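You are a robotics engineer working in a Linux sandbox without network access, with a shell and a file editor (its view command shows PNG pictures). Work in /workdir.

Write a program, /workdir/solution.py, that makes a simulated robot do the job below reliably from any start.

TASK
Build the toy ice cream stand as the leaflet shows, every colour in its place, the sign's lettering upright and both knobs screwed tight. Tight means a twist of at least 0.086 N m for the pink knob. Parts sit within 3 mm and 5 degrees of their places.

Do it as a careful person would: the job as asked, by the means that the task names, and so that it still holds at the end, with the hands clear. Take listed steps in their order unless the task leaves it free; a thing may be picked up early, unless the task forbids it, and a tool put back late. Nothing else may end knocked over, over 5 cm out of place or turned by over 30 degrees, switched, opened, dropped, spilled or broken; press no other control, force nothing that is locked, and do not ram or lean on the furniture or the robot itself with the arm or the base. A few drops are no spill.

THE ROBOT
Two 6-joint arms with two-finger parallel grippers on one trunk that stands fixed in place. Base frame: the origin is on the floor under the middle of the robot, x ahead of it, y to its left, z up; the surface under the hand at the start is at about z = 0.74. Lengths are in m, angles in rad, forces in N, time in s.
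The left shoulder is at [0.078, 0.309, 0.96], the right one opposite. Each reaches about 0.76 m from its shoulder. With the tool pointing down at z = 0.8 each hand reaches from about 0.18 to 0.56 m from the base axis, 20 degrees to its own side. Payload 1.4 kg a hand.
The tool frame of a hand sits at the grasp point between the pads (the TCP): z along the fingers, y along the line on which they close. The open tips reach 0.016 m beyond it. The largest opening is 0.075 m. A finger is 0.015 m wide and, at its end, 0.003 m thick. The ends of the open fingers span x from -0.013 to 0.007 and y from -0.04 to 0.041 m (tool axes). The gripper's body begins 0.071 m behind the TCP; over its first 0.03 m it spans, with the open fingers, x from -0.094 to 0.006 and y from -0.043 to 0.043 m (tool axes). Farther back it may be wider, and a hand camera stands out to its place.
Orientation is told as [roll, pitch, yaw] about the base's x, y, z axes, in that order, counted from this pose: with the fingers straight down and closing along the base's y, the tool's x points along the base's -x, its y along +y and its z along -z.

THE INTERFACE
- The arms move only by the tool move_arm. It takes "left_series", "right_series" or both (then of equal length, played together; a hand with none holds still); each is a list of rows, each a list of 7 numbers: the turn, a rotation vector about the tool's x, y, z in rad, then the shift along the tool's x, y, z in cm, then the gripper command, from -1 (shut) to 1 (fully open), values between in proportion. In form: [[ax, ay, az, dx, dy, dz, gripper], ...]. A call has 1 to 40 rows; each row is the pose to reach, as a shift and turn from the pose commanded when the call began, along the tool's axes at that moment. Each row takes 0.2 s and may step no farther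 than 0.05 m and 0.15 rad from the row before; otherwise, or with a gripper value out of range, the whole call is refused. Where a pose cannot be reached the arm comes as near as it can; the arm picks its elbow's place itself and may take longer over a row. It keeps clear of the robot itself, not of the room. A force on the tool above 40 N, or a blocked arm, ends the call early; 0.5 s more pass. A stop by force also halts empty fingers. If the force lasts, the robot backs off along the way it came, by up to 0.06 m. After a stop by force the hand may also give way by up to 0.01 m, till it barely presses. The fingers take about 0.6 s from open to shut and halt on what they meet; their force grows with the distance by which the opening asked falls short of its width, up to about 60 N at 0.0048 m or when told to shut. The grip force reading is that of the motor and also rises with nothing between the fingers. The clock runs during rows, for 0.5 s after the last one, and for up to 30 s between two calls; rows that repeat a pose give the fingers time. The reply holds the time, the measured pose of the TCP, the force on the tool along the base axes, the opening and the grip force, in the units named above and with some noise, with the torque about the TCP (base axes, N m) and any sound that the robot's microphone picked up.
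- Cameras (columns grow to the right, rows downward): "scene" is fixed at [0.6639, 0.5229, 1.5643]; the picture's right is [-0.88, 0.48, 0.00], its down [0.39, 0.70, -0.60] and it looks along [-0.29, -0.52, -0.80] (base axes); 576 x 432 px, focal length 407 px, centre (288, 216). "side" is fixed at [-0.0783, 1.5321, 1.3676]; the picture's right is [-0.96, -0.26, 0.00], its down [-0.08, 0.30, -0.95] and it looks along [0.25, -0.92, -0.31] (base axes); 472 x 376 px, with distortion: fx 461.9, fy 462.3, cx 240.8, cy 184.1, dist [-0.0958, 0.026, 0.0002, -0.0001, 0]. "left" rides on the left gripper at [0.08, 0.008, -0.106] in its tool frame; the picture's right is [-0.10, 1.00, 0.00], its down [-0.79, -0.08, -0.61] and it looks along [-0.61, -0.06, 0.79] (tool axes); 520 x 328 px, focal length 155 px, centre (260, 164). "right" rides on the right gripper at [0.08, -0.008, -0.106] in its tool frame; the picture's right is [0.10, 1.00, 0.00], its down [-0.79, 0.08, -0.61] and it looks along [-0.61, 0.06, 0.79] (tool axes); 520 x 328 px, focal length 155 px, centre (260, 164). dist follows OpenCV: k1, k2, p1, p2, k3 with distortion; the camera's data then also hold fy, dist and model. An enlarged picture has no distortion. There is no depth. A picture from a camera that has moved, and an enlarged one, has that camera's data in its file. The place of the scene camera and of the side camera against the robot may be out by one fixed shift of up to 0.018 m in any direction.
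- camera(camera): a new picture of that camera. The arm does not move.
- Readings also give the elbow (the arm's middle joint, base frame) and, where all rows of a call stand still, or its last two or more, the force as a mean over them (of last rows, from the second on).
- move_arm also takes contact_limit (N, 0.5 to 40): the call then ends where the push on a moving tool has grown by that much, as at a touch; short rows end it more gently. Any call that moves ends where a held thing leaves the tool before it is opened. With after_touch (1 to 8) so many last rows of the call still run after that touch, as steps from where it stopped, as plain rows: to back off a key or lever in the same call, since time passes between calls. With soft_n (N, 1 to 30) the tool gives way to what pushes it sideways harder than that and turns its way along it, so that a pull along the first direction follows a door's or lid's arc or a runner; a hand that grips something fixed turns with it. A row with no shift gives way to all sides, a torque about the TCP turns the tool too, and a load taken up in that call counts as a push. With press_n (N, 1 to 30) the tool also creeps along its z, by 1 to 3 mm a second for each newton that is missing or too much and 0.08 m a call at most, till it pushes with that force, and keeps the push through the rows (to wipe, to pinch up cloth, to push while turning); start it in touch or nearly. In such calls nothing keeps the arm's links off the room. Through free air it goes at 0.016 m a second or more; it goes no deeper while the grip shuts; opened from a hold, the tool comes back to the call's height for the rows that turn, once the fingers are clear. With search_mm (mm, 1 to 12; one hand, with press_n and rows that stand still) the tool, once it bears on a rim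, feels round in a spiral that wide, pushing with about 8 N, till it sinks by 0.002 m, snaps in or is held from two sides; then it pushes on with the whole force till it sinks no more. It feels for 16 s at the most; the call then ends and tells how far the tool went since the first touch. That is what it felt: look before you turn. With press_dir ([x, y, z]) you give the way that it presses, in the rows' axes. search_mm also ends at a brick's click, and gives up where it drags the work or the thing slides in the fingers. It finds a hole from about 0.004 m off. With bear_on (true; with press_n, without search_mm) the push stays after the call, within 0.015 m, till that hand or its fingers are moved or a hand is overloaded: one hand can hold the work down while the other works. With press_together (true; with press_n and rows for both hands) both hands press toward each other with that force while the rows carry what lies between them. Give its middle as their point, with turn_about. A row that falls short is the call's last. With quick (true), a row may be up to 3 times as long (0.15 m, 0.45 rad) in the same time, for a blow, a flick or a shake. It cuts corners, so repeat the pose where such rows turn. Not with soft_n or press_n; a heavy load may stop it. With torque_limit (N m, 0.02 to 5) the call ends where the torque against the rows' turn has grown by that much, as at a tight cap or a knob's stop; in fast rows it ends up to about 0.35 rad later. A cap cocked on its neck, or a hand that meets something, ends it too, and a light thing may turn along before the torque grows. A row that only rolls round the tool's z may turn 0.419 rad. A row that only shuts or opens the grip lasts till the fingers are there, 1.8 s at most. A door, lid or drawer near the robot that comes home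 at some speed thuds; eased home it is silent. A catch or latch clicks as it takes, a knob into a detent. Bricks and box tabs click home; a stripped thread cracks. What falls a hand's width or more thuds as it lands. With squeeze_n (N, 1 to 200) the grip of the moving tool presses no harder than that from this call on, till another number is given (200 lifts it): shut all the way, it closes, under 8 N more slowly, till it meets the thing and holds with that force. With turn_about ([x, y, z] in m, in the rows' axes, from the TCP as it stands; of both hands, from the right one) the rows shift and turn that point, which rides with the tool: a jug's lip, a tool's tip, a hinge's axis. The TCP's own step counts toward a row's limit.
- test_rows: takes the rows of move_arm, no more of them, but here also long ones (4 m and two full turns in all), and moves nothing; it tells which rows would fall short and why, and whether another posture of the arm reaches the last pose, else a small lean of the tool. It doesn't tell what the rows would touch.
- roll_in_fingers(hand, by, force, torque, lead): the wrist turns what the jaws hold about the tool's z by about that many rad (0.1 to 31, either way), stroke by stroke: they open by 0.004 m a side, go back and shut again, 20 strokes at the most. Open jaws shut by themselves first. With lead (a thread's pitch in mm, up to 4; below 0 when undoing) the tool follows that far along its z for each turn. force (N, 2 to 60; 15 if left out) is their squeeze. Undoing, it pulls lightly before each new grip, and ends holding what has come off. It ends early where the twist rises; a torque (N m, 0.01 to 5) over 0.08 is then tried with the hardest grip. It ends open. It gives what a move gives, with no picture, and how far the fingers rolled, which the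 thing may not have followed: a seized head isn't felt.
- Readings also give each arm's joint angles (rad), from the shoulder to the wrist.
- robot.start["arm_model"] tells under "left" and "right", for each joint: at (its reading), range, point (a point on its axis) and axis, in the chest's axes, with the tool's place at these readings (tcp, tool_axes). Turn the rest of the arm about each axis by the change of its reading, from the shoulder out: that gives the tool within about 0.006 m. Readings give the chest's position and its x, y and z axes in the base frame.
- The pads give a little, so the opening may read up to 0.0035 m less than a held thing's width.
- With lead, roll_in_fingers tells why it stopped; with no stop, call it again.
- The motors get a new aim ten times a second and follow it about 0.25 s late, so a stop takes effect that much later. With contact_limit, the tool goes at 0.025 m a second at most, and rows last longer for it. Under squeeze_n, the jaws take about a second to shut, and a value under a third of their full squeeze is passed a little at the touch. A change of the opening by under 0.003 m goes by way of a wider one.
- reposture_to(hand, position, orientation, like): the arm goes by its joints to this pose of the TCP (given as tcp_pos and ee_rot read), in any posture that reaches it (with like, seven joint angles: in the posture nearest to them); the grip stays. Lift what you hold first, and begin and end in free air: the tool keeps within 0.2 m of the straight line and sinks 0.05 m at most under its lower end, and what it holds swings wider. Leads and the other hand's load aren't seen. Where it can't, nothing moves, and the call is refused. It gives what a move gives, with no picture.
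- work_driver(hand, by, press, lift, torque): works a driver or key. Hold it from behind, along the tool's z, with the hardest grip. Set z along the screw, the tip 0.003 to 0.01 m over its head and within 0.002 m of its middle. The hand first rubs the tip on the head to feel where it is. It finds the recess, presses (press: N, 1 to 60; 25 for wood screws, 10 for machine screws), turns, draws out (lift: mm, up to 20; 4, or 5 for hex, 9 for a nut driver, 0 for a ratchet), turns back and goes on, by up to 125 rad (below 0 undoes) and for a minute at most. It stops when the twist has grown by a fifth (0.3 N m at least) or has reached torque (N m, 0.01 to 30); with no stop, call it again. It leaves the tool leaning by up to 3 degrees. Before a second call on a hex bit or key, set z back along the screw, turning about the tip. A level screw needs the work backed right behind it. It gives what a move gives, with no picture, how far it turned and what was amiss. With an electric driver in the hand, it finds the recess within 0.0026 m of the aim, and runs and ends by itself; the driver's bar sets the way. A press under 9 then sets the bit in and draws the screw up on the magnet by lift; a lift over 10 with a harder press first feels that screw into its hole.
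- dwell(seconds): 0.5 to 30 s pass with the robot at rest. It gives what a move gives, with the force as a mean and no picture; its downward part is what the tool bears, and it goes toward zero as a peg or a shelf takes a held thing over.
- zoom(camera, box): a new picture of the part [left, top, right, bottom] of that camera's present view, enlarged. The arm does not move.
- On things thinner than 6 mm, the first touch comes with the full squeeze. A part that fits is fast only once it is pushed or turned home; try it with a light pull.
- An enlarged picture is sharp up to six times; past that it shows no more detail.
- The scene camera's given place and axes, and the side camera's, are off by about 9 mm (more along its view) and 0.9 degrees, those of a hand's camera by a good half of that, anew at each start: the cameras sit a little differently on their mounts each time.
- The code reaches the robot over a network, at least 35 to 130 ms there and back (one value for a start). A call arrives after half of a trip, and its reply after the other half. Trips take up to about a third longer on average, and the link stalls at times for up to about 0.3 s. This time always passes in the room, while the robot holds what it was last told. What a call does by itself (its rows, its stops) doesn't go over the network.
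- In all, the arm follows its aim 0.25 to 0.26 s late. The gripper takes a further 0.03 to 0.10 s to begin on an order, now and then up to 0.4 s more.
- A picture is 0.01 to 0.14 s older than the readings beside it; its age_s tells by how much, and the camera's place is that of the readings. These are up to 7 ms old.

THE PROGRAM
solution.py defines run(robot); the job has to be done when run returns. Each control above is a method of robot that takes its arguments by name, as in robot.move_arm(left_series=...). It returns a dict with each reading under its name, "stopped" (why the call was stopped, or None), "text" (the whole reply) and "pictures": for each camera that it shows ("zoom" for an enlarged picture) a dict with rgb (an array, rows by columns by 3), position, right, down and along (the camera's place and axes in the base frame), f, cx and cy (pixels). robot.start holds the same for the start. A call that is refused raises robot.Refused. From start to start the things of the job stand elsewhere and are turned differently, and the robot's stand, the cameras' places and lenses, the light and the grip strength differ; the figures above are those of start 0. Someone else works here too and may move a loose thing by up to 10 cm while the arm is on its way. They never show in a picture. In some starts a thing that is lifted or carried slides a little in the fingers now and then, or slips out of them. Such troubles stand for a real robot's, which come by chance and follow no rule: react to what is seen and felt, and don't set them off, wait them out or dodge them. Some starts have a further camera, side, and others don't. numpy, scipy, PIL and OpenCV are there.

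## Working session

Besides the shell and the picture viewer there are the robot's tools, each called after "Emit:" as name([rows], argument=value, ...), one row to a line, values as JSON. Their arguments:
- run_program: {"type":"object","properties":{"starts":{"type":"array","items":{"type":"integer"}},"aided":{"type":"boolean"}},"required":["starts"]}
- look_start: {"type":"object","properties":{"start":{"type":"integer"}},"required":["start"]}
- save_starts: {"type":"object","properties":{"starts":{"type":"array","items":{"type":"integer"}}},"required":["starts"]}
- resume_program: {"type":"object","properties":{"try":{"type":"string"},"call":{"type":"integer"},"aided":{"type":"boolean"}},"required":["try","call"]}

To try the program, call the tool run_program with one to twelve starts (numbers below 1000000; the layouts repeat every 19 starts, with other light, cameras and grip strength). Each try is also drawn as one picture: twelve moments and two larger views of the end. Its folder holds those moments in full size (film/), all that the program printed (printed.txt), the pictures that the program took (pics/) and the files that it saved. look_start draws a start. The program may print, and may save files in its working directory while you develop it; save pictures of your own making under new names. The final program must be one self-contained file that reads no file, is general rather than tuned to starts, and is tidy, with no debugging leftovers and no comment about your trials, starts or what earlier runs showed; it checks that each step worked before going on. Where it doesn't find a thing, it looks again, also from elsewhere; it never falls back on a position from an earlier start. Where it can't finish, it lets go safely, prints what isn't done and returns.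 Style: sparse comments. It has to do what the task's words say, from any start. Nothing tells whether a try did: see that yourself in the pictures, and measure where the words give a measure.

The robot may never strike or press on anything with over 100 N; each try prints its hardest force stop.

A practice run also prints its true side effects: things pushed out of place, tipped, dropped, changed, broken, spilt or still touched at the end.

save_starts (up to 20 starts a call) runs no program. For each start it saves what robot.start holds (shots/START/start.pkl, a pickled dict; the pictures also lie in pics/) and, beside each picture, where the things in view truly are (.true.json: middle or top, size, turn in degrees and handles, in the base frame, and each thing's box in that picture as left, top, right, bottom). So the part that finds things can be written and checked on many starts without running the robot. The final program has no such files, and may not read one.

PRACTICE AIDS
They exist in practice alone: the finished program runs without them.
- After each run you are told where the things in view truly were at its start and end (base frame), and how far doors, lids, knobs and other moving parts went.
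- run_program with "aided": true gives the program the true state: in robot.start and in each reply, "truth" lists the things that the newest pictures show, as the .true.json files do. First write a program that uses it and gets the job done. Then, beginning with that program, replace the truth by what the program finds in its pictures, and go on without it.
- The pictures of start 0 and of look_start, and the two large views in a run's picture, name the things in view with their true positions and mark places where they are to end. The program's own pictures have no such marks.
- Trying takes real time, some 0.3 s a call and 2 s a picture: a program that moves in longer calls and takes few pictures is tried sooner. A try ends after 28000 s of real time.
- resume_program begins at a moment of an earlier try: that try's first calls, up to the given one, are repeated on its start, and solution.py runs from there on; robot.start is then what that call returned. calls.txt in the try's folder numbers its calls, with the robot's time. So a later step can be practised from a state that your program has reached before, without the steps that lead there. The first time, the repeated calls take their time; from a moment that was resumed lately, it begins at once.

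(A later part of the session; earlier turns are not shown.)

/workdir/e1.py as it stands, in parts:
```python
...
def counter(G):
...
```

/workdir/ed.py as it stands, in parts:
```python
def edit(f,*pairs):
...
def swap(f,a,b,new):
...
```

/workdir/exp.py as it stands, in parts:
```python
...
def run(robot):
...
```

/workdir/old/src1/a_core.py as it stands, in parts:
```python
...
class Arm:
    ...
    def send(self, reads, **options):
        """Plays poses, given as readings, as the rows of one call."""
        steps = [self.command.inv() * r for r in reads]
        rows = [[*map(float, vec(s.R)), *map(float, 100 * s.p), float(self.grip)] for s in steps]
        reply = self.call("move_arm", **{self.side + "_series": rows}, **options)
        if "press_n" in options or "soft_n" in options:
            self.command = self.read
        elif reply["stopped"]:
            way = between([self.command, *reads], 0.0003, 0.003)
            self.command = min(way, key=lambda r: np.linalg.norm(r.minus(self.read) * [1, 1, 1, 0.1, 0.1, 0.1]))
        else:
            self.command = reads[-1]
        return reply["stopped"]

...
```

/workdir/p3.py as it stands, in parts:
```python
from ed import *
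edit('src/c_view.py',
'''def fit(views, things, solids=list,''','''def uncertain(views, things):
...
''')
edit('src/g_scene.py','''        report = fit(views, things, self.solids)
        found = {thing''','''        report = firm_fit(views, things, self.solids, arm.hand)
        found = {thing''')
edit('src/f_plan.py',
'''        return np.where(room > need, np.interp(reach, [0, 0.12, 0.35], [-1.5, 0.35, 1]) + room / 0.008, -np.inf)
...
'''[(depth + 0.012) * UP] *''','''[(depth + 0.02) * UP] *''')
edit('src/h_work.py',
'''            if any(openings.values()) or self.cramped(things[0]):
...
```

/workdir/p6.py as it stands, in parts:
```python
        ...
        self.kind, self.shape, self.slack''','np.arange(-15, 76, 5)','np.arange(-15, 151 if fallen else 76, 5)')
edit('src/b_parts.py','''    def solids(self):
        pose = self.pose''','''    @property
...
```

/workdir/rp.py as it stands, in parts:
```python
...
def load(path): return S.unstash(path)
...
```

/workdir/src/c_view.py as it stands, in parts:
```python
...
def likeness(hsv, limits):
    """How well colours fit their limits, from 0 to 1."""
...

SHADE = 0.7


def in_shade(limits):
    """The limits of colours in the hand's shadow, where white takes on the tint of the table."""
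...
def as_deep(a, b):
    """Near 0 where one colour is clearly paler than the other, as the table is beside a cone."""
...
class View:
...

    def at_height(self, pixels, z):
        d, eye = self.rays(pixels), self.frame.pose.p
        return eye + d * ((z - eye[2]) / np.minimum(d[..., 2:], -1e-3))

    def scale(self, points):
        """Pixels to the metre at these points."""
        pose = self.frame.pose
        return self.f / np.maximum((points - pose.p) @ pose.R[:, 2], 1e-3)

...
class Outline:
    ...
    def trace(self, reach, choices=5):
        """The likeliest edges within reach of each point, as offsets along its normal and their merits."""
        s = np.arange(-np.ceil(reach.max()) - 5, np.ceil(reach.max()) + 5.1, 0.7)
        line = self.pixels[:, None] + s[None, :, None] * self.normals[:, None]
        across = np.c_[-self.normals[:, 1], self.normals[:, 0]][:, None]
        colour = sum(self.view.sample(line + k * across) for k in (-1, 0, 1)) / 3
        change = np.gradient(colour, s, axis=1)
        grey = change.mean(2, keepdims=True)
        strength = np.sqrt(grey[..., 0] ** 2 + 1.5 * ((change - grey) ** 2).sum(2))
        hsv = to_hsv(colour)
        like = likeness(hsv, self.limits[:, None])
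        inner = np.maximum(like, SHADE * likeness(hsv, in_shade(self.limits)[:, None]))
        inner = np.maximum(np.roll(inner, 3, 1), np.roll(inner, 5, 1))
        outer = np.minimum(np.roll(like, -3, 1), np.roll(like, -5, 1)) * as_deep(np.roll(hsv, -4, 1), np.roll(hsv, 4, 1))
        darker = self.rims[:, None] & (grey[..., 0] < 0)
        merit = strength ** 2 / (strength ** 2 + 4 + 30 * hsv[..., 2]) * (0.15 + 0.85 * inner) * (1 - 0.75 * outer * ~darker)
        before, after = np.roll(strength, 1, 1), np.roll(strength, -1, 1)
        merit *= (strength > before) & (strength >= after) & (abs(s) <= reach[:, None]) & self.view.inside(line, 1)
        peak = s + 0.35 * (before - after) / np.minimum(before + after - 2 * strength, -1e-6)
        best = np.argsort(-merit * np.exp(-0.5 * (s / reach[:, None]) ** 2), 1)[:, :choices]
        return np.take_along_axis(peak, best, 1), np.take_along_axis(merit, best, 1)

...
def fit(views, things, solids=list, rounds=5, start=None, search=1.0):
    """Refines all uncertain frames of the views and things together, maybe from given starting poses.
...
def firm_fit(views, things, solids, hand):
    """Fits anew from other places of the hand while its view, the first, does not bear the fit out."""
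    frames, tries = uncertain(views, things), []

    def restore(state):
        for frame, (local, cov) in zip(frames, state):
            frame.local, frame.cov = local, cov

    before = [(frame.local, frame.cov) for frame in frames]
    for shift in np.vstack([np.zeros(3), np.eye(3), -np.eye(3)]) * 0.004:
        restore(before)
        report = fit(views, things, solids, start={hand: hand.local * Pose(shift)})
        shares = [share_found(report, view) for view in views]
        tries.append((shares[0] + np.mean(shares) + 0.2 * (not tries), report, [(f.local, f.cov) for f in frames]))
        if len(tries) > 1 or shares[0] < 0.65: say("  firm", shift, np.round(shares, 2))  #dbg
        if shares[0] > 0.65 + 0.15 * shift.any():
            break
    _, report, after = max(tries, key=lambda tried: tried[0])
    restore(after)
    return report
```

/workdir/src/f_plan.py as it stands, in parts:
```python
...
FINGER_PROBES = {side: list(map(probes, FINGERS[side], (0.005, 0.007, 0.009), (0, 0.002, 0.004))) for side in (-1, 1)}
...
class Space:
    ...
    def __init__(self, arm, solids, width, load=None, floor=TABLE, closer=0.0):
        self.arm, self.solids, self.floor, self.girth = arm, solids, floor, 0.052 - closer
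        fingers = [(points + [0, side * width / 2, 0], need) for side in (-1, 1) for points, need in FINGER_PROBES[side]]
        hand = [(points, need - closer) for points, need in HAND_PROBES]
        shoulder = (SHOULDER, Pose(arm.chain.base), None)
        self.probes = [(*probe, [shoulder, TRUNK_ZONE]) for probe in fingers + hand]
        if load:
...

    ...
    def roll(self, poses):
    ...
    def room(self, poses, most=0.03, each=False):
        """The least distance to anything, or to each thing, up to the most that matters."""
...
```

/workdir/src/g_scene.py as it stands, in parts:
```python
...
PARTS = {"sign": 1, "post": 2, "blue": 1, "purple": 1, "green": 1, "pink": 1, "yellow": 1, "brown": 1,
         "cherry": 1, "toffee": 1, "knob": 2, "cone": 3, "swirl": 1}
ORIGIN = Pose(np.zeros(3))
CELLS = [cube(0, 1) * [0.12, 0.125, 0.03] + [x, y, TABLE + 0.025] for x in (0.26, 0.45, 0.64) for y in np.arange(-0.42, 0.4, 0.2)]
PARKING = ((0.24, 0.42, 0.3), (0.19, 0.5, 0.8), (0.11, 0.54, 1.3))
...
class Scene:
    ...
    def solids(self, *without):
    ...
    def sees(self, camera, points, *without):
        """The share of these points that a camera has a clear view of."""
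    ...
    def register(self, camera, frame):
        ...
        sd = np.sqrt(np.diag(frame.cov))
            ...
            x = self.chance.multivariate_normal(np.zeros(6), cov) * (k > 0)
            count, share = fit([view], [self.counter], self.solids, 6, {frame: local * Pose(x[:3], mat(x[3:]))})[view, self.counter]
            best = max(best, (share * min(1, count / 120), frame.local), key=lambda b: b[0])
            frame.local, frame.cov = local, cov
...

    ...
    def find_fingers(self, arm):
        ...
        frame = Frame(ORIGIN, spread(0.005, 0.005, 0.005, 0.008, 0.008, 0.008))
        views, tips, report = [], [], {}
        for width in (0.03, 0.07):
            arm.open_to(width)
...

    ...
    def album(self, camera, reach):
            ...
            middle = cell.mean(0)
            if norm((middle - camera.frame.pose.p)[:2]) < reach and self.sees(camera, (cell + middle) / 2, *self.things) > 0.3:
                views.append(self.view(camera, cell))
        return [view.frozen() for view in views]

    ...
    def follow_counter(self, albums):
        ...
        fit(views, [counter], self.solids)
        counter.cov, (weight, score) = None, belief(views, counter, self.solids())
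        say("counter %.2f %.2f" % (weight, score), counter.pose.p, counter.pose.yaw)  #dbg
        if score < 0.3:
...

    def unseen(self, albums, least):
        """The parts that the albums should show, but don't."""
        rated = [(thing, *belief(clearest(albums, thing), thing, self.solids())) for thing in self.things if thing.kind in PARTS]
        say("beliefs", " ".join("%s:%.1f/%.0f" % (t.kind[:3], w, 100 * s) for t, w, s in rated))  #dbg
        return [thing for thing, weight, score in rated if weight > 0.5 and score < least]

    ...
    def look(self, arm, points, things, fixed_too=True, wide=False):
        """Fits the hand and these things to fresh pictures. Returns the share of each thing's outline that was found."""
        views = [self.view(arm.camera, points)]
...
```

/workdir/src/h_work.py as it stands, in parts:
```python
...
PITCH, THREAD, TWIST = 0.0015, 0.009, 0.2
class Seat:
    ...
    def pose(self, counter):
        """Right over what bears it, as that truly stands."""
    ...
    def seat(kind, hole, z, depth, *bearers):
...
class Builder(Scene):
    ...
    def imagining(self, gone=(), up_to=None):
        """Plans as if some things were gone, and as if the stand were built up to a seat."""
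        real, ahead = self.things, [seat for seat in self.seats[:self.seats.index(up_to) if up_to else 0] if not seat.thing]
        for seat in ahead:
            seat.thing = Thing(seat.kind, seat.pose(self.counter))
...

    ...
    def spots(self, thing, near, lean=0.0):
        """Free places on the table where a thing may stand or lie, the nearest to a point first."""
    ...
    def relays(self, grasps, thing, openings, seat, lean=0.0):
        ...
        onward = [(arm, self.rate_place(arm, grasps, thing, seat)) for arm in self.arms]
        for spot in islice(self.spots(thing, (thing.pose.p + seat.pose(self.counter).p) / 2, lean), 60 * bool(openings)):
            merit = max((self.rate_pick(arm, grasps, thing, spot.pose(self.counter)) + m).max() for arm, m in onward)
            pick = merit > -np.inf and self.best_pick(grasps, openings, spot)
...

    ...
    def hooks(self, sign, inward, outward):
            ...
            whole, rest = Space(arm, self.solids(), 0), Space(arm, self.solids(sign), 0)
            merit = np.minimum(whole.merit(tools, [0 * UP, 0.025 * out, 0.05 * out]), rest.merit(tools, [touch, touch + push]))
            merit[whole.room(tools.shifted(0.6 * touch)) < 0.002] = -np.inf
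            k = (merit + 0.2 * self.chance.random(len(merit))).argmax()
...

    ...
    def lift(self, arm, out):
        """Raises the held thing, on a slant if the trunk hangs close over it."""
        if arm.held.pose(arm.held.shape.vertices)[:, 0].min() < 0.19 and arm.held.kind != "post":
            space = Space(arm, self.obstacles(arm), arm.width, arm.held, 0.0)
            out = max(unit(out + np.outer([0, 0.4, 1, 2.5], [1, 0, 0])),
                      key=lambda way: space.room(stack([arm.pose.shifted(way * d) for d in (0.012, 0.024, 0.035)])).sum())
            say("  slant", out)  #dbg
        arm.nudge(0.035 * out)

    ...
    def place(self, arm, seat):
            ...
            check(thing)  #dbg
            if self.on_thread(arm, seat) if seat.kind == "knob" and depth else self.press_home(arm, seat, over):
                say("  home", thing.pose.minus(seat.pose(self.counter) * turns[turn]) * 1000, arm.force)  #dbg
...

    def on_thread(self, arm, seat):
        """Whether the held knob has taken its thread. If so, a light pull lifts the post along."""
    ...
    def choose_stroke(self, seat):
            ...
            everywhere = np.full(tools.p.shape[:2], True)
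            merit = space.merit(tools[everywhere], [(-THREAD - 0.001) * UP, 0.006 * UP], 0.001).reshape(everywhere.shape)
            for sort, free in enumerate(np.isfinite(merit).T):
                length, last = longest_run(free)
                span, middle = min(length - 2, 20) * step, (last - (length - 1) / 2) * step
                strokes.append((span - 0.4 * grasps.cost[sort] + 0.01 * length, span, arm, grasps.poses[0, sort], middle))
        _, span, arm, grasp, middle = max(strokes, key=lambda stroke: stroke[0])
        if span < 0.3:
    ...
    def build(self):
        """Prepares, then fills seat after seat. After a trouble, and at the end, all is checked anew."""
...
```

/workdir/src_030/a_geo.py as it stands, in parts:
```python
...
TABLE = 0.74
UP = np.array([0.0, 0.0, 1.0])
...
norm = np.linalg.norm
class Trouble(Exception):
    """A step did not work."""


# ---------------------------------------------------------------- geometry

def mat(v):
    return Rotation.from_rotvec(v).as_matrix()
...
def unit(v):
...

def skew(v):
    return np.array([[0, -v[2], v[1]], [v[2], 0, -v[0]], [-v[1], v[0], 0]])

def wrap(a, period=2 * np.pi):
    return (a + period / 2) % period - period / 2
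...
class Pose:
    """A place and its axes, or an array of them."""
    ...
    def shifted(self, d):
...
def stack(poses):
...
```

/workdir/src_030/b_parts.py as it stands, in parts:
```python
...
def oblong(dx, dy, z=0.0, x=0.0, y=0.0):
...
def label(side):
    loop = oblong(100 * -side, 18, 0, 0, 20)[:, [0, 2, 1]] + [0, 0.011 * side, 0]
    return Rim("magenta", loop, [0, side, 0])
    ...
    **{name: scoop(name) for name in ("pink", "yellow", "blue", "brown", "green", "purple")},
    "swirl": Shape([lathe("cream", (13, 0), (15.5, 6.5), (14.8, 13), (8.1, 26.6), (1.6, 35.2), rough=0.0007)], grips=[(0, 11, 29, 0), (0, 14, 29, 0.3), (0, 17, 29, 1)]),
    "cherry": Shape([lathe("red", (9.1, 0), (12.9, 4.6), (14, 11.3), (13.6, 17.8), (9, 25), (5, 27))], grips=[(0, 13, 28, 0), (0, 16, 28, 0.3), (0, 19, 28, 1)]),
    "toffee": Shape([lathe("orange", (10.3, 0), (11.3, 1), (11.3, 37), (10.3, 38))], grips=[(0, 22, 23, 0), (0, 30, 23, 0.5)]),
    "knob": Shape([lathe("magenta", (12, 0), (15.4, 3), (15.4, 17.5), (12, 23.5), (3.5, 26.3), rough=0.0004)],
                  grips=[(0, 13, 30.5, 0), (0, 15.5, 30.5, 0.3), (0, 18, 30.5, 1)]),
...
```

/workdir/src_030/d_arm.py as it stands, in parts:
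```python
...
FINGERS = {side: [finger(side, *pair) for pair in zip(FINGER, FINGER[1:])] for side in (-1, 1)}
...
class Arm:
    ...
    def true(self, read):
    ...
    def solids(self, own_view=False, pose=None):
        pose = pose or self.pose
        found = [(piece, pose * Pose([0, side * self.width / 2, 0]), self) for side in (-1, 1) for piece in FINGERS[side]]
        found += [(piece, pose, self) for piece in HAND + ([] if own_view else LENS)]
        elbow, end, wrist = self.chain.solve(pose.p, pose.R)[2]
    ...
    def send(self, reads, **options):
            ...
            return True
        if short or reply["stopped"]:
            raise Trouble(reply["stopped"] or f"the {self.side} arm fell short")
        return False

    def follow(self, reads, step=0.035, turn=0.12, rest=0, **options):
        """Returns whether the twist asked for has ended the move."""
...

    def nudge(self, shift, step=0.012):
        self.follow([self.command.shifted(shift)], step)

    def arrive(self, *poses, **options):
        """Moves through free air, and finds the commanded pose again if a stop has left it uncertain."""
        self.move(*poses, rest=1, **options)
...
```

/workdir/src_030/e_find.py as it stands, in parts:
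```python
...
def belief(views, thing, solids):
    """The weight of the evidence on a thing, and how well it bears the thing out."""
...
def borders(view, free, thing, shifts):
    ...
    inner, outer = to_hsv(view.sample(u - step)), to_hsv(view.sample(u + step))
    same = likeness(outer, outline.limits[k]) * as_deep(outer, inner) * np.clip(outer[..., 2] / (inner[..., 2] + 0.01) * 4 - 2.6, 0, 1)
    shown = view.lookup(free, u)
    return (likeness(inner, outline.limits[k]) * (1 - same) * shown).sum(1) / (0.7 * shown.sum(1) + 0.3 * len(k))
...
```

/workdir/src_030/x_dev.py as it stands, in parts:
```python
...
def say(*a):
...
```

```bash
cd /workdir && cat ed.py | head -30; cp -r src src_032; cat > /tmp/fx.py <<'EOF'
from ed import edit
edit('src/b_parts.py', 'oblong(100 * -side, 18, 0, 0, 20)', 'oblong(100 * -side, 16, 0, 0, 20)')
edit('src/b_parts.py', '''(1.6, 35.2), rough=0.0007)], grips=[(0, 11''', '''(1.6, 35.2), rough=0.0007)],
                   grips=[(0, 11''')
edit('src/b_parts.py', '''(9, 25), (5, 27))], grips=''', '''(9, 25), (5, 27))],
                    grips=''')
edit('src/b_parts.py', '''(10.3, 38))], grips=''', '''(10.3, 38))],
                    grips=''')
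edit('src/a_geo.py', '''    """A step did not work."""
''', '''    """A step did not work."""


class OutOfReach(Trouble):
    """An arm stopped short of a pose."""
''')
edit('src/d_arm.py', '''        if short or reply["stopped"]:
            raise Trouble(reply["stopped"] or f"the {self.side} arm fell short")
''', '''        if reply["stopped"]:
            raise Trouble(reply["stopped"])
        if short:
            raise OutOfReach(f"the {self.side} arm fell short")
''')
edit('src/d_arm.py', '''    def nudge(self, shift, step=0.012):
        self.follow([self.command.shifted(shift)], step)
''', '''    def nudge(self, shift, step=0.012):
        """Shifts the tool, as far as the arm reaches."""
        with suppress(OutOfReach):
            self.follow([self.command.shifted(shift)], step)
''')
edit('src/h_work.py', '''        """Raises the held thing, on a slant if the trunk hangs close over it."""
        if arm.held.pose''', '''        """Raises the held thing: on a slant if the trunk hangs close over it, straight up off the posts."""
        if arm.held.kind == "sign" and arm.held.pose.p[2] > TABLE + 0.1:
            return arm.nudge((self.sign_seat.depth + 0.016) * UP, step=0.006)
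        if arm.held.pose''')
edit('src/c_view.py', '''        if shares[0] > 0.65 + 0.15 * shift.any():
''', '''        if shares[0] > 0.65 + 0.15 * shift.any() or sum(report[views[0], thing][0] for thing in things) < 12:
''')
EOF
PYTHONPATH=. python3 /tmp/fx.py; diff -r src src_032; ls tries | tail -3; ls tries/032* ; grep -h " firm" tries/032*/*/dbg.txt | head -40
```

```text
def edit(f,*pairs):
    s=open(f).read()
    if isinstance(pairs[0],str): pairs=list(zip(pairs[::2],pairs[1::2]))
    for a,b in pairs:
        assert s.count(a)==1,(f,a,s.count(a))
        s=s.replace(a,b)
    open(f,'w').write(s)
def swap(f,a,b,new):
    s=open(f).read(); i=s.index(a); j=s.index(b,i+1) if b else len(s); open(f,'w').write(s[:i]+new+s[j:])
diff -r src/a_geo.py src_032/a_geo.py
26,29d25
< class OutOfReach(Trouble):
<     """An arm stopped short of a pose."""
< 
< 
diff -r src/b_parts.py src_032/b_parts.py
122c122
<     loop = oblong(100 * -side, 16, 0, 0, 20)[:, [0, 2, 1]] + [0, 0.011 * side, 0]
---
>     loop = oblong(100 * -side, 18, 0, 0, 20)[:, [0, 2, 1]] + [0, 0.011 * side, 0]
138,143c138,140
<     "swirl": Shape([lathe("cream", (13, 0), (15.5, 6.5), (14.8, 13), (8.1, 26.6), (1.6, 35.2), rough=0.0007)],
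<                    grips=[(0, 11, 29, 0), (0, 14, 29, 0.3), (0, 17, 29, 1)]),
<     "cherry": Shape([lathe("red", (9.1, 0), (12.9, 4.6), (14, 11.3), (13.6, 17.8), (9, 25), (5, 27))],
<                     grips=[(0, 13, 28, 0), (0, 16, 28, 0.3), (0, 19, 28, 1)]),
<     "toffee": Shape([lathe("orange", (10.3, 0), (11.3, 1), (11.3, 37), (10.3, 38))],
<                     grips=[(0, 22, 23, 0), (0, 30, 23, 0.5)]),
---
>     "swirl": Shape([lathe("cream", (13, 0), (15.5, 6.5), (14.8, 13), (8.1, 26.6), (1.6, 35.2), rough=0.0007)], grips=[(0, 11, 29, 0), (0, 14, 29, 0.3), (0, 17, 29, 1)]),
>     "cherry": Shape([lathe("red", (9.1, 0), (12.9, 4.6), (14, 11.3), (13.6, 17.8), (9, 25), (5, 27))], grips=[(0, 13, 28, 0), (0, 16, 28, 0.3), (0, 19, 28, 1)]),
>     "toffee": Shape([lathe("orange", (10.3, 0), (11.3, 1), (11.3, 37), (10.3, 38))], grips=[(0, 22, 23, 0), (0, 30, 23, 0.5)]),
diff -r src/c_view.py src_032/c_view.py
267c267
<         if shares[0] > 0.65 + 0.15 * shift.any() or sum(report[views[0], thing][0] for thing in things) < 12:
---
>         if shares[0] > 0.65 + 0.15 * shift.any():
diff -r src/d_arm.py src_032/d_arm.py
217,220c217,218
<         if reply["stopped"]:
<             raise Trouble(reply["stopped"])
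<         if short:
<             raise OutOfReach(f"the {self.side} arm fell short")
---
>         if short or reply["stopped"]:
>             raise Trouble(reply["stopped"] or f"the {self.side} arm fell short")
237,239c235
<         """Shifts the tool, as far as the arm reaches."""
<         with suppress(OutOfReach):
<             self.follow([self.command.shifted(shift)], step)
---
>         self.follow([self.command.shifted(shift)], step)
diff -r src/h_work.py src_032/h_work.py
315,317c315
<         """Raises the held thing: on a slant if the trunk hangs close over it, straight up off the posts."""
<         if arm.held.kind == "sign" and arm.held.pose.p[2] > TABLE + 0.1:
<             return arm.nudge((self.sign_seat.depth + 0.016) * UP, step=0.006)
---
>         """Raises the held thing, on a slant if the trunk hangs close over it."""ls: cannot access 'tries': No such file or directory
ls: cannot access 'tries/032*': No such file or directory
grep: tries/032*/*/dbg.txt: No such file or directory
```

```bash
cd /workdir && ls shots | head -80 | tr '\n' ' '; ls shots/1000 shots/1000/pics; python3 -c "
import json,glob
f=glob.glob('shots/1000/pics/*scene*.true.json')[0]
d=json.load(open(f)); print(str(d)[:1500])"
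```

```text
0 1 10 1000 1001 1002 1003 1004 1005 1006 1007 1008 1009 1010 1011 1012 1013 1014 1015 1016 1017 1018 1019 1020 1021 1022 1023 1024 1025 1026 1027 1028 1029 1030 1031 1032 1033 1034 1035 1036 1037 1038 1039 1040 1041 1042 1043 1044 1045 1046 1047 1048 1049 1050 1051 1052 1053 1054 1055 1056 1057 1058 1059 11 12 13 14 15 16 17 18 2 2016 2021 3 4 5 6 7 8 shots/1000:
pics
start.pkl

shots/1000/pics:
000_left.json
000_left.png
000_left.true.json
000_right.json
000_right.png
000_right.true.json
000_scene.json
000_scene.png
000_scene.true.json
000_side.json
000_side.png
000_side.true.json
{'time_s': 0.0, 'things': [{'name': 'toy ice cream counter', 'centre': [0.458, -0.115, 0.758], 'size': [0.28, 0.136, 0.036], 'yaw': -89.0, 'tilt': 0, 'foot_top_z': [0.74, 0.776], 'box': [233, 147, 308, 253]}, {'name': 'toy cone', 'centre': [0.504, 0.342, 0.773], 'size': [0.044, 0.044, 0.067], 'yaw': 61.0, 'tilt': 0, 'foot_top_z': [0.74, 0.807], 'box': [193, 370, 220, 402]}, {'name': 'pink toy scoop', 'centre': [0.514, -0.426, 0.762], 'size': [0.046, 0.045, 0.045], 'yaw': -28.0, 'tilt': 0, 'foot_top_z': [0.74, 0.785], 'box': [262, 100, 279, 119]}, {'name': 'brown toy scoop', 'centre': [0.414, -0.359, 0.762], 'size': [0.046, 0.045, 0.045], 'yaw': 5.0, 'tilt': 0, 'foot_top_z': [0.74, 0.785], 'box': [295, 120, 313, 139]}, {'name': 'toy cream swirl', 'centre': [0.472, 0.277, 0.757], 'size': [0.03, 0.029, 0.035], 'yaw': -94.0, 'tilt': 0, 'foot_top_z': [0.74, 0.775], 'box': [226, 350, 243, 366]}, {'name': 'toy cone', 'centre': [0.693, -0.159, 0.773], 'size': [0.044, 0.044, 0.067], 'yaw': -56.0, 'tilt': 0, 'foot_top_z': [0.74, 0.807], 'box': [169, 156, 189, 182]}, {'name': 'yellow toy scoop', 'centre': [0.664, 0.247, 0.762], 'size': [0.046, 0.045, 0.045], 'yaw': 24.0, 'tilt': 0, 'foot_top_z':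 [0.74, 0.785], 'box': [127, 318, 153, 344]}, {'name': 'green toy scoop', 'centre': [0.311, 0.109, 0.762], 'size': [0.046, 0.045, 0.045], 'yaw': 61.0, 'tilt': 0, 'foot_top_z': [0.74, 0.785], 'box': [316, 277, 339, 300]}, {'name': 'toy cherry', 'centre': [0.297, -0.194, 0.754], 'size': [0.028, 0.0
```

```bash
cd /workdir && ls -dt */ | head -20; d=$(find . -maxdepth 2 -name "032*" | head); echo $d; grep -h " firm" $(find . -path "*032*" -name dbg.txt) | head -60
```

```text
src_032/
runs/
src_030/
shots/
src_028/
src/
old/
v/
pics/
start0/
./runs/032_start2025 ./runs/032_start2027 ./runs/032_start2068 ./runs/032_start2023 ./runs/032_start2029 ./runs/032_start2020
[483 814]   firm [0. 0. 0.] [0.48 0.19 0.92 0.79]
[483 814]   firm [0.004 0.    0.   ] [0.53 0.25 0.92 0.79]
[483 814]   firm [0.    0.004 0.   ] [0.48 0.28 0.93 0.86]
[483 814]   firm [0.    0.    0.004] [0.55 0.25 0.92 0.78]
[483 814]   firm [-0.004 -0.    -0.   ] [0.51 0.29 0.93 0.81]
[483 814]   firm [-0.    -0.004 -0.   ] [0.54 0.16 0.91 0.78]
[483 814]   firm [-0.    -0.    -0.004] [0.48 0.29 0.93 0.83]
[621 987]   firm [0. 0. 0.] [0.35 0.35 0.92 0.9 ]
[621 987]   firm [0.004 0.    0.   ] [0.35 0.35 0.91 0.9 ]
[621 987]   firm [0.    0.004 0.   ] [0.35 0.35 0.91 0.9 ]
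[621 987]   firm [0.    0.    0.004] [0.35 0.35 0.91 0.9 ]
[621 987]   firm [-0.004 -0.    -0.   ] [0.35 0.35 0.91 0.89]
[621 987]   firm [-0.    -0.004 -0.   ] [0.35 0.35 0.91 0.9 ]
[621 987]   firm [-0.    -0.    -0.004] [0.35 0.35 0.92 0.9 ]
[625 1018]   firm [0. 0. 0.] [0.35 0.95 0.96]
[625 1018]   firm [0.004 0.    0.   ] [0.35 0.95 0.96]
[625 1018]   firm [0.    0.004 0.   ] [0.35 0.95 0.96]
[625 1018]   firm [0.    0.    0.004] [0.35 0.95 0.96]
[625 1018]   firm [-0.004 -0.    -0.   ] [0.35 0.95 0.96]
[625 1018]   firm [-0.    -0.004 -0.   ] [0.35 0.95 0.96]
[625 1018]   firm [-0.    -0.    -0.004] [0.35 0.95 0.96]
[786 1393]   firm [0. 0. 0.] [0.62 0.89]
[786 1393]   firm [0.004 0.    0.   ] [0.66 0.89]
[786 1393]   firm [0.    0.004 0.   ] [0.7  0.86]
[786 1393]   firm [0.    0.    0.004] [0.64 0.88]
[786 1393]   firm [-0.004 -0.    -0.   ] [0.64 0.88]
[786 1393]   firm [-0.    -0.004 -0.   ] [0.62 0.89]
[786 1393]   firm [-0.    -0.    -0.004] [0.62 0.88]
[830 1440]   firm [0. 0. 0.] [0.54 0.87]
[830 1440]   firm [0.004 0.    0.   ] [0.55 0.87]
[830 1440]   firm [0.    0.004 0.   ] [0.74 0.84]
[830 1440]   firm [0.    0.    0.004] [0.75 0.91]
[830 1440]   firm [-0.004 -0.    -0.   ] [0.55 0.87]
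[830 1440]   firm [-0.    -0.004 -0.   ] [0.59 0.87]
[830 1440]   firm [-0.    -0.    -0.004] [0.55 0.88]
[549 870]   firm [0. 0. 0.] [0.35 0.35 0.89]
[549 870]   firm [0.004 0.    0.   ] [0.35 0.35 0.89]
[549 870]   firm [0.    0.004 0.   ] [0.35 0.35 0.89]
[549 870]   firm [0.    0.    0.004] [0.35 0.35 0.89]
[549 870]   firm [-0.004 -0.    -0.   ] [0.35 0.35 0.89]
[549 870]   firm [-0.    -0.004 -0.   ] [0.35 0.35 0.88]
[549 870]   firm [-0.    -0.    -0.004] [0.35 0.35 0.89]
[552 894]   firm [0. 0. 0.] [0.35 0.9 ]
[552 894]   firm [0.004 0.    0.   ] [0.35 0.9 ]
[552 894]   firm [0.    0.004 0.   ] [0.35 0.9 ]
[552 894]   firm [0.    0.    0.004] [0.35 0.9 ]
[552 894]   firm [-0.004 -0.    -0.   ] [0.35 0.9 ]
[552 894]   firm [-0.    -0.004 -0.   ] [0.35 0.9 ]
[552 894]   firm [-0.    -0.    -0.004] [0.35 0.9 ]
[557 918]   firm [0. 0. 0.] [0.35 0.91]
[557 918]   firm [0.004 0.    0.   ] [0.35 0.91]
[557 918]   firm [0.    0.004 0.   ] [0.35 0.91]
[557 918]   firm [0.    0.    0.004] [0.35 0.91]
[557 918]   firm [-0.004 -0.    -0.   ] [0.35 0.91]
[557 918]   firm [-0.    -0.004 -0.   ] [0.35 0.91]
[557 918]   firm [-0.    -0.    -0.004] [0.35 0.91]
[562 940]   firm [0. 0. 0.] [0.35 0.9 ]
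[562 940]   firm [0.004 0.    0.   ] [0.35 0.9 ]
[562 940]   firm [0.    0.004 0.   ] [0.35 0.9 ]
[562 940]   firm [0.    0.    0.004] [0.35 0.9 ]
```

```bash
cd /workdir && cat > /tmp/lf.py <<'EOF'
import json,glob,cv2,numpy as np
best={}
for n in range(1000,1060):
    for f in glob.glob(f'shots/{n}/pics/*.true.json'):
        for t in json.load(open(f))['things']:
            if 'leaf' in t['name'] and t.get('box'):
                b=t['box']; a=(b[2]-b[0])*(b[3]-b[1])
                best.setdefault(n%19,[]).append((a,f,b,t))
for k in sorted(best):
    v=sorted(best[k],key=lambda x:-x[0]); print(k,[(x[0],x[1][6:10],x[1].split('_')[-1][:5]) for x in v[:5]])
print(v[0][3])
EOF
python3 /tmp/lf.py; ls runs | tail -30 | tr '\n' ' '; ls runs/032_start2027 | head -20 | tr '\n' ' '; ls runs/032_start2027/pics | head
```

```text
024_start0 024_start13 024_start15 024_start17 024_start4 024_start9 028_start38 028_start42 028_start47 028_start50 028_start51 028_start55 030_start2015 030_start2016 030_start2019 030_start2021 030_start2024 030_start2030 031_start2014 031_start2017 031_start2022 031_start2028 031_start2032 031_start2049 032_start2020 032_start2023 032_start2025 032_start2027 032_start2029 032_start2068 L0115.jpg L0117.jpg L0124.jpg L0127.jpg L0134.jpg L0139.jpg L0141.jpg L0149.jpg L0153.jpg L0160.jpg L0164.jpg L0166.jpg L0174.jpg L0178.jpg L0185.jpg L0190.jpg L0192.jpg L0199.jpg L0202.jpg L0208.jpg 000_left.json
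000_left.png
000_right.json
000_right.png
000_scene.json
000_scene.png
000_side.json
000_side.png
004_zoom.json
004_zoom.pngTraceback (most recent call last):
  File "/tmp/lf.py", line 11, in <module>
    print(v[0][3])
          ^
NameError: name 'v' is not defined
```

```bash
cd /workdir && cat > /tmp/lf.py <<'EOF'
import sys,pickle,glob,cv2,numpy as np
sys.path.insert(0,'.')
from scipy.spatial.transform import Rotation
runs={}
for d in sorted(glob.glob('runs/03*_start*')+glob.glob('runs/028_start*')):
    n=int(d.split('start')[1])%19
    if n>=10: runs[n]=d
tiles=[]
for n in sorted(runs):
    try: log,views=pickle.load(open(runs[n]+'/log.pkl','rb'))
    except Exception as e: print(n,e); continue
    L=[t for v in views for t in v['things'] if t[0]=='leaflet']
    if not L: print(n,'no leaflet'); continue
    _,p,R=L[0]
    C=np.array([[0,.21,.297],[0,-.21,.297],[0,-.21,0],[0,.21,0]])@R.T+p
    best=(0,None)
    for v in views:
        P,Rc=v['est']; q=(C-P)@Rc
        if q[:,2].min()<0.03: continue
        u=v['f']*q[:,:2]/q[:,2:]+v['c']
        W,H=(520,328) if v['cam'] in('left','right') else (576,432)
        if (P-p)@R[:,0]>0: continue
        a,_=cv2.intersectConvexConvex(np.float32(u),np.float32([[0,0],[W,0],[W,H],[0,H]]))
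        full=abs(cv2.contourArea(np.float32(u)))
        s=a*(a/full)**4
        if s>best[0]: best=(s,v,u)
    if best[1] is None: print(n,'none'); continue
    s,v,u=best; im=cv2.imdecode(v['rgb'],1)[:,:,::-1]
    M=cv2.getPerspectiveTransform(np.float32(u),np.float32([[0,0],[500,0],[500,354],[0,354]]))
    t=cv2.warpPerspective(im,M,(500,354),flags=cv2.INTER_CUBIC); cv2.putText(t,str(n),(5,25),0,.8,(0,0,255),2); tiles.append(t); print(n,runs[n],round(s),v['cam'])
    del log,views
while len(tiles)%3: tiles.append(np.zeros_like(tiles[0]))
cv2.imwrite('v/a.png',np.vstack([np.hstack(tiles[i:i+3]) for i in range(0,len(tiles),3)]))
EOF
python3 /tmp/lf.py
```

```text
10 runs/030_start2024 55200 right
11 runs/032_start2025 58447 left
12 runs/028_start50 75892 right
13 runs/032_start2027 56694 left
14 runs/031_start2028 71949 left
15 runs/032_start2029 79948 left
16 runs/032_start2068 37514 left
17 runs/028_start55 26786 right
18 runs/031_start2032 33848 right
```

View /workdir/v/a.png

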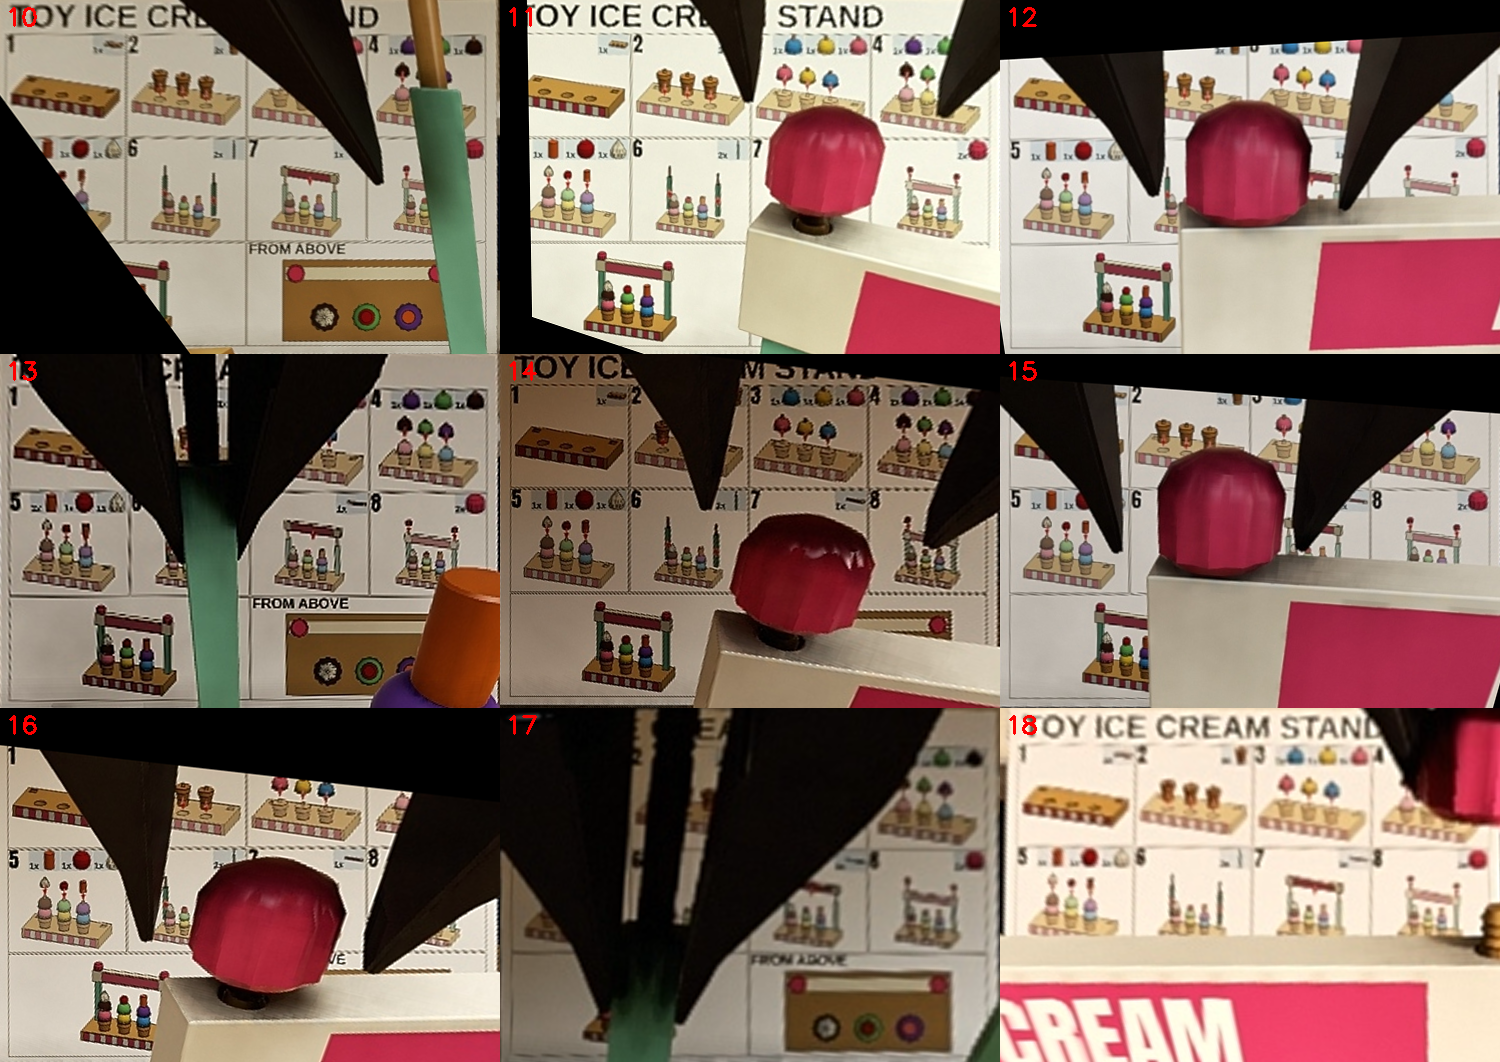

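```bash
cd /workdir && cat > final.sh <<'EOF'
cd /workdir
{ cat src/[a-w]_*.py | grep -v '#dbg$'; printf '\n\ndef run(robot):\n    Builder(robot).build()\n'; } > final.py
python3 lint.py final.py
EOF
cat > lint.py <<'EOF'
import ast,sys,builtins,re,collections
s=open(sys.argv[1]).read(); t=ast.parse(s)
for i,l in enumerate(s.split('\n'),1):
    if len(l)>120: print('long',i,len(l),l.strip()[:70])
words=collections.Counter(re.findall(r'[A-Za-z_]\w*',s))
defined=set(dir(builtins))
for n in ast.walk(t):
    if isinstance(n,(ast.FunctionDef,ast.ClassDef)):
        defined.add(n.name)
        if words[n.name]<2 and not n.name.startswith('__') and n.name!='run': print('unused def',n.name)
    elif isinstance(n,ast.Name) and isinstance(n.ctx,ast.Store): defined.add(n.id)
    elif isinstance(n,ast.arg): defined.add(n.arg)
    elif isinstance(n,ast.alias):
        defined.add(n.asname or n.name)
        if words[n.asname or n.name]<2: print('unused import',n.name)
    elif isinstance(n,ast.ExceptHandler) and n.name: defined.add(n.name)
loads={n.id for n in ast.walk(t) if isinstance(n,ast.Name) and isinstance(n.ctx,ast.Load)}
print('undefined',loads-defined)
for n in t.body:
    if isinstance(n,ast.Assign):
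        for x in ast.walk(n):
            if isinstance(x,ast.Name) and isinstance(x.ctx,ast.Store) and x.id not in loads: print('unused global',x.id)
for f in ast.walk(t):
    if isinstance(f,ast.FunctionDef):
        st={x.id for x in ast.walk(f) if isinstance(x,ast.Name) and isinstance(x.ctx,ast.Store)}|{a.arg for a in f.args.args}
        ld={x.id for x in ast.walk(f) if isinstance(x,ast.Name) and isinstance(x.ctx,ast.Load)}
        if st-ld-{'_','self'}: print('unused local',f.name,st-ld-{'_','self'})
al={n.attr for n in ast.walk(t) if isinstance(n,ast.Attribute) and isinstance(n.ctx,ast.Load)}
print('unused attr',{n.attr for n in ast.walk(t) if isinstance(n,ast.Attribute) and isinstance(n.ctx,ast.Store)}-al)
print(len(s.split('\n')),'lines')
EOF
bash final.sh
```

```text
long 498 121 outer = np.minimum(np.roll(like, -3, 1), np.roll(like, -5, 1)) * as_de
long 500 125 merit = strength ** 2 / (strength ** 2 + 4 + 30 * hsv[..., 2]) * (0.15
long 803 122 found = [(piece, pose * Pose([0, side * self.width / 2, 0]), self) for
long 915 135 same = likeness(outer, outline.limits[k]) * as_deep(outer, inner) * np
long 1034 121 fingers = [(points + [0, side * width / 2, 0], need) for side in (-1, 
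long 1167 130 CELLS = [cube(0, 1) * [0.12, 0.125, 0.03] + [x, y, TABLE + 0.025] for 
long 1238 132 count, share = fit([view], [self.counter], self.solids, 6, {frame: loc
long 1371 127 if norm((middle - camera.frame.pose.p)[:2]) < reach and self.sees(came
long 1433 129 rated = [(thing, *belief(clearest(albums, thing), thing, self.solids()
long 1460 121 """Fits the hand and these things to fresh pictures. Returns the share
long 1566 124 real, ahead = self.things, [seat for seat in self.seats[:self.seats.in
long 1629 121 for spot in islice(self.spots(thing, (thing.pose.p + seat.pose(self.co
long 1742 127 merit = np.minimum(whole.merit(tools, [0 * UP, 0.025 * out, 0.05 * out
long 1786 122 key=lambda way: space.room(stack([arm.pose.shifted(way * d) for d in (
long 1924 121 merit = space.merit(tools[everywhere], [(-THREAD - 0.001) * UP, 0.006 
long 1928 122 strokes.append((span - 0.4 * grasps.cost[sort] + 0.01 * length, span, 
unused def skew
unused def at_height
undefined set()
unused global _
unused local find_fingers {'views'}
unused local follow_counter {'weight'}
unused local on_thread {'seat'}
unused attr set()
2058 lines
```

```bash
cd /workdir && cat > /tmp/fx2.py <<'EOF'
from ed import edit, swap
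swap('src/a_geo.py', 'def skew(v):', 'def wrap(', '')
swap('src/c_view.py', '    def at_height(', '    def scale(', '')
edit('src/c_view.py',
 'SHADE = 0.7\n\n\n', '',
 'SHADE * likeness', '0.7 * likeness',
 '''        outer = np.minimum(np.roll(like, -3, 1), np.roll(like, -5, 1)) * as_deep(np.roll(hsv, -4, 1), np.roll(hsv, 4, 1))
''', '''        outer = np.minimum(np.roll(like, -3, 1), np.roll(like, -5, 1))
        outer = outer * as_deep(np.roll(hsv, -4, 1), np.roll(hsv, 4, 1))
''',
 '''        merit = strength ** 2 / (strength ** 2 + 4 + 30 * hsv[..., 2]) * (0.15 + 0.85 * inner) * (1 - 0.75 * outer * ~darker)
''', '''        contrast = strength ** 2 / (strength ** 2 + 4 + 30 * hsv[..., 2])
        merit = contrast * (0.15 + 0.85 * inner) * (1 - 0.75 * outer * ~darker)
''')
edit('src/d_arm.py', '''        found = [(piece, pose * Pose([0, side * self.width / 2, 0]), self) for side in (-1, 1) for piece in FINGERS[side]]
''', '''        found = [(piece, pose * Pose([0, side * self.width / 2, 0]), self)
                 for side in (-1, 1) for piece in FINGERS[side]]
''')
edit('src/e_find.py', '''    same = likeness(outer, outline.limits[k]) * as_deep(outer, inner) * np.clip(outer[..., 2] / (inner[..., 2] + 0.01) * 4 - 2.6, 0, 1)
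''', '''    as_bright = np.clip(outer[..., 2] / (inner[..., 2] + 0.01) * 4 - 2.6, 0, 1)
    same = likeness(outer, outline.limits[k]) * as_deep(outer, inner) * as_bright
''')
edit('src/f_plan.py', '''        fingers = [(points + [0, side * width / 2, 0], need) for side in (-1, 1) for points, need in FINGER_PROBES[side]]
''', '''        fingers = [(points + [0, side * width / 2, 0], need)
                   for side in (-1, 1) for points, need in FINGER_PROBES[side]]
''')
edit('src/g_scene.py',
 '''[x, y, TABLE + 0.025] for x in (0.26''', '''[x, y, TABLE + 0.025]
         for x in (0.26''',
 '''            count, share = fit([view], [self.counter], self.solids, 6, {frame: local * Pose(x[:3], mat(x[3:]))})[view, self.counter]
''', '''            start = {frame: local * Pose(x[:3], mat(x[3:]))}
            count, share = fit([view], [self.counter], self.solids, 6, start)[view, self.counter]
''',
 '''            if norm((middle - camera.frame.pose.p)[:2]) < reach and self.sees(camera, (cell + middle) / 2, *self.things) > 0.3:
''', '''            close = norm((middle - camera.frame.pose.p)[:2]) < reach
            if close and self.sees(camera, (cell + middle) / 2, *self.things) > 0.3:
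''',
 '''self.solids())) for thing in self.things if thing.kind in PARTS]''', '''self.solids()))
                 for thing in self.things if thing.kind in PARTS]''',
 '''Returns the share of each thing's outline that was found."""''', '''Returns the share found of each thing's outline."""''',
 '''        views, tips, report = [], [], {}
''', '',
 '''        counter.cov, (weight, score) = None, belief(views, counter, self.solids())
        say("counter %.2f %.2f" % (weight, score), ''', '''        counter.cov, score = None, belief(views, counter, self.solids())[1]
        say("counter %.2f" % score, ''')
edit('src/h_work.py',
 '''        real, ahead = self.things, [seat for seat in self.seats[:self.seats.index(up_to) if up_to else 0] if not seat.thing]
''', '''        real, count = self.things, self.seats.index(up_to) if up_to else 0
        ahead = [seat for seat in self.seats[:count] if not seat.thing]
''',
 '''        for spot in islice(self.spots(thing, (thing.pose.p + seat.pose(self.counter).p) / 2, lean), 60 * bool(openings)):
''', '''        midway = (thing.pose.p + seat.pose(self.counter).p) / 2
        for spot in islice(self.spots(thing, midway, lean), 60 * bool(openings)):
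''',
 '''0.05 * out]), rest.merit(tools, [touch, touch + push]))''', '''0.05 * out]),
                               rest.merit(tools, [touch, touch + push]))''',
 '''            out = max(unit(out + np.outer([0, 0.4, 1, 2.5], [1, 0, 0])),
                      key=lambda way: space.room(stack([arm.pose.shifted(way * d) for d in (0.012, 0.024, 0.035)])).sum())
''', '''            ways = unit(out + np.outer([0, 0.4, 1, 2.5], [1, 0, 0]))
            paths = [stack([arm.pose.shifted(way * d) for d in (0.012, 0.024, 0.035)]) for way in ways]
            out = ways[np.argmax([space.room(path).sum() for path in paths])]
''',
 '''            merit = space.merit(tools[everywhere], [(-THREAD - 0.001) * UP, 0.006 * UP], 0.001).reshape(everywhere.shape)
            for sort, free in enumerate(np.isfinite(merit).T):
''', '''            merit = space.merit(tools[everywhere], [(-THREAD - 0.001) * UP, 0.006 * UP], 0.001)
            for sort, free in enumerate(np.isfinite(merit).reshape(everywhere.shape).T):
''',
 '''                strokes.append((span - 0.4 * grasps.cost[sort] + 0.01 * length, span, arm, grasps.poses[0, sort], middle))
''', '''                worth = span - 0.4 * grasps.cost[sort] + 0.01 * length
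                strokes.append((worth, span, arm, grasps.poses[0, sort], middle))
''',
 'def on_thread(self, arm, seat):', 'def on_thread(self, arm):',
 'self.on_thread(arm, seat) if', 'self.on_thread(arm) if')
EOF
PYTHONPATH=. python3 /tmp/fx2.py; bash final.sh; grep -n "rays(" final.py; grep -n "^.*_, *_* *=\|for x, _" final.py | head -3
```

```text
undefined set()
unused global _
unused attr set()
2060 lines
383:    def rays(self, pixels):
293:                  [label(1), label(-1)] + [Rim("white", ring(5.9, 40, x)[::-1]) for x, _ in SQUARE_HOLES],
```

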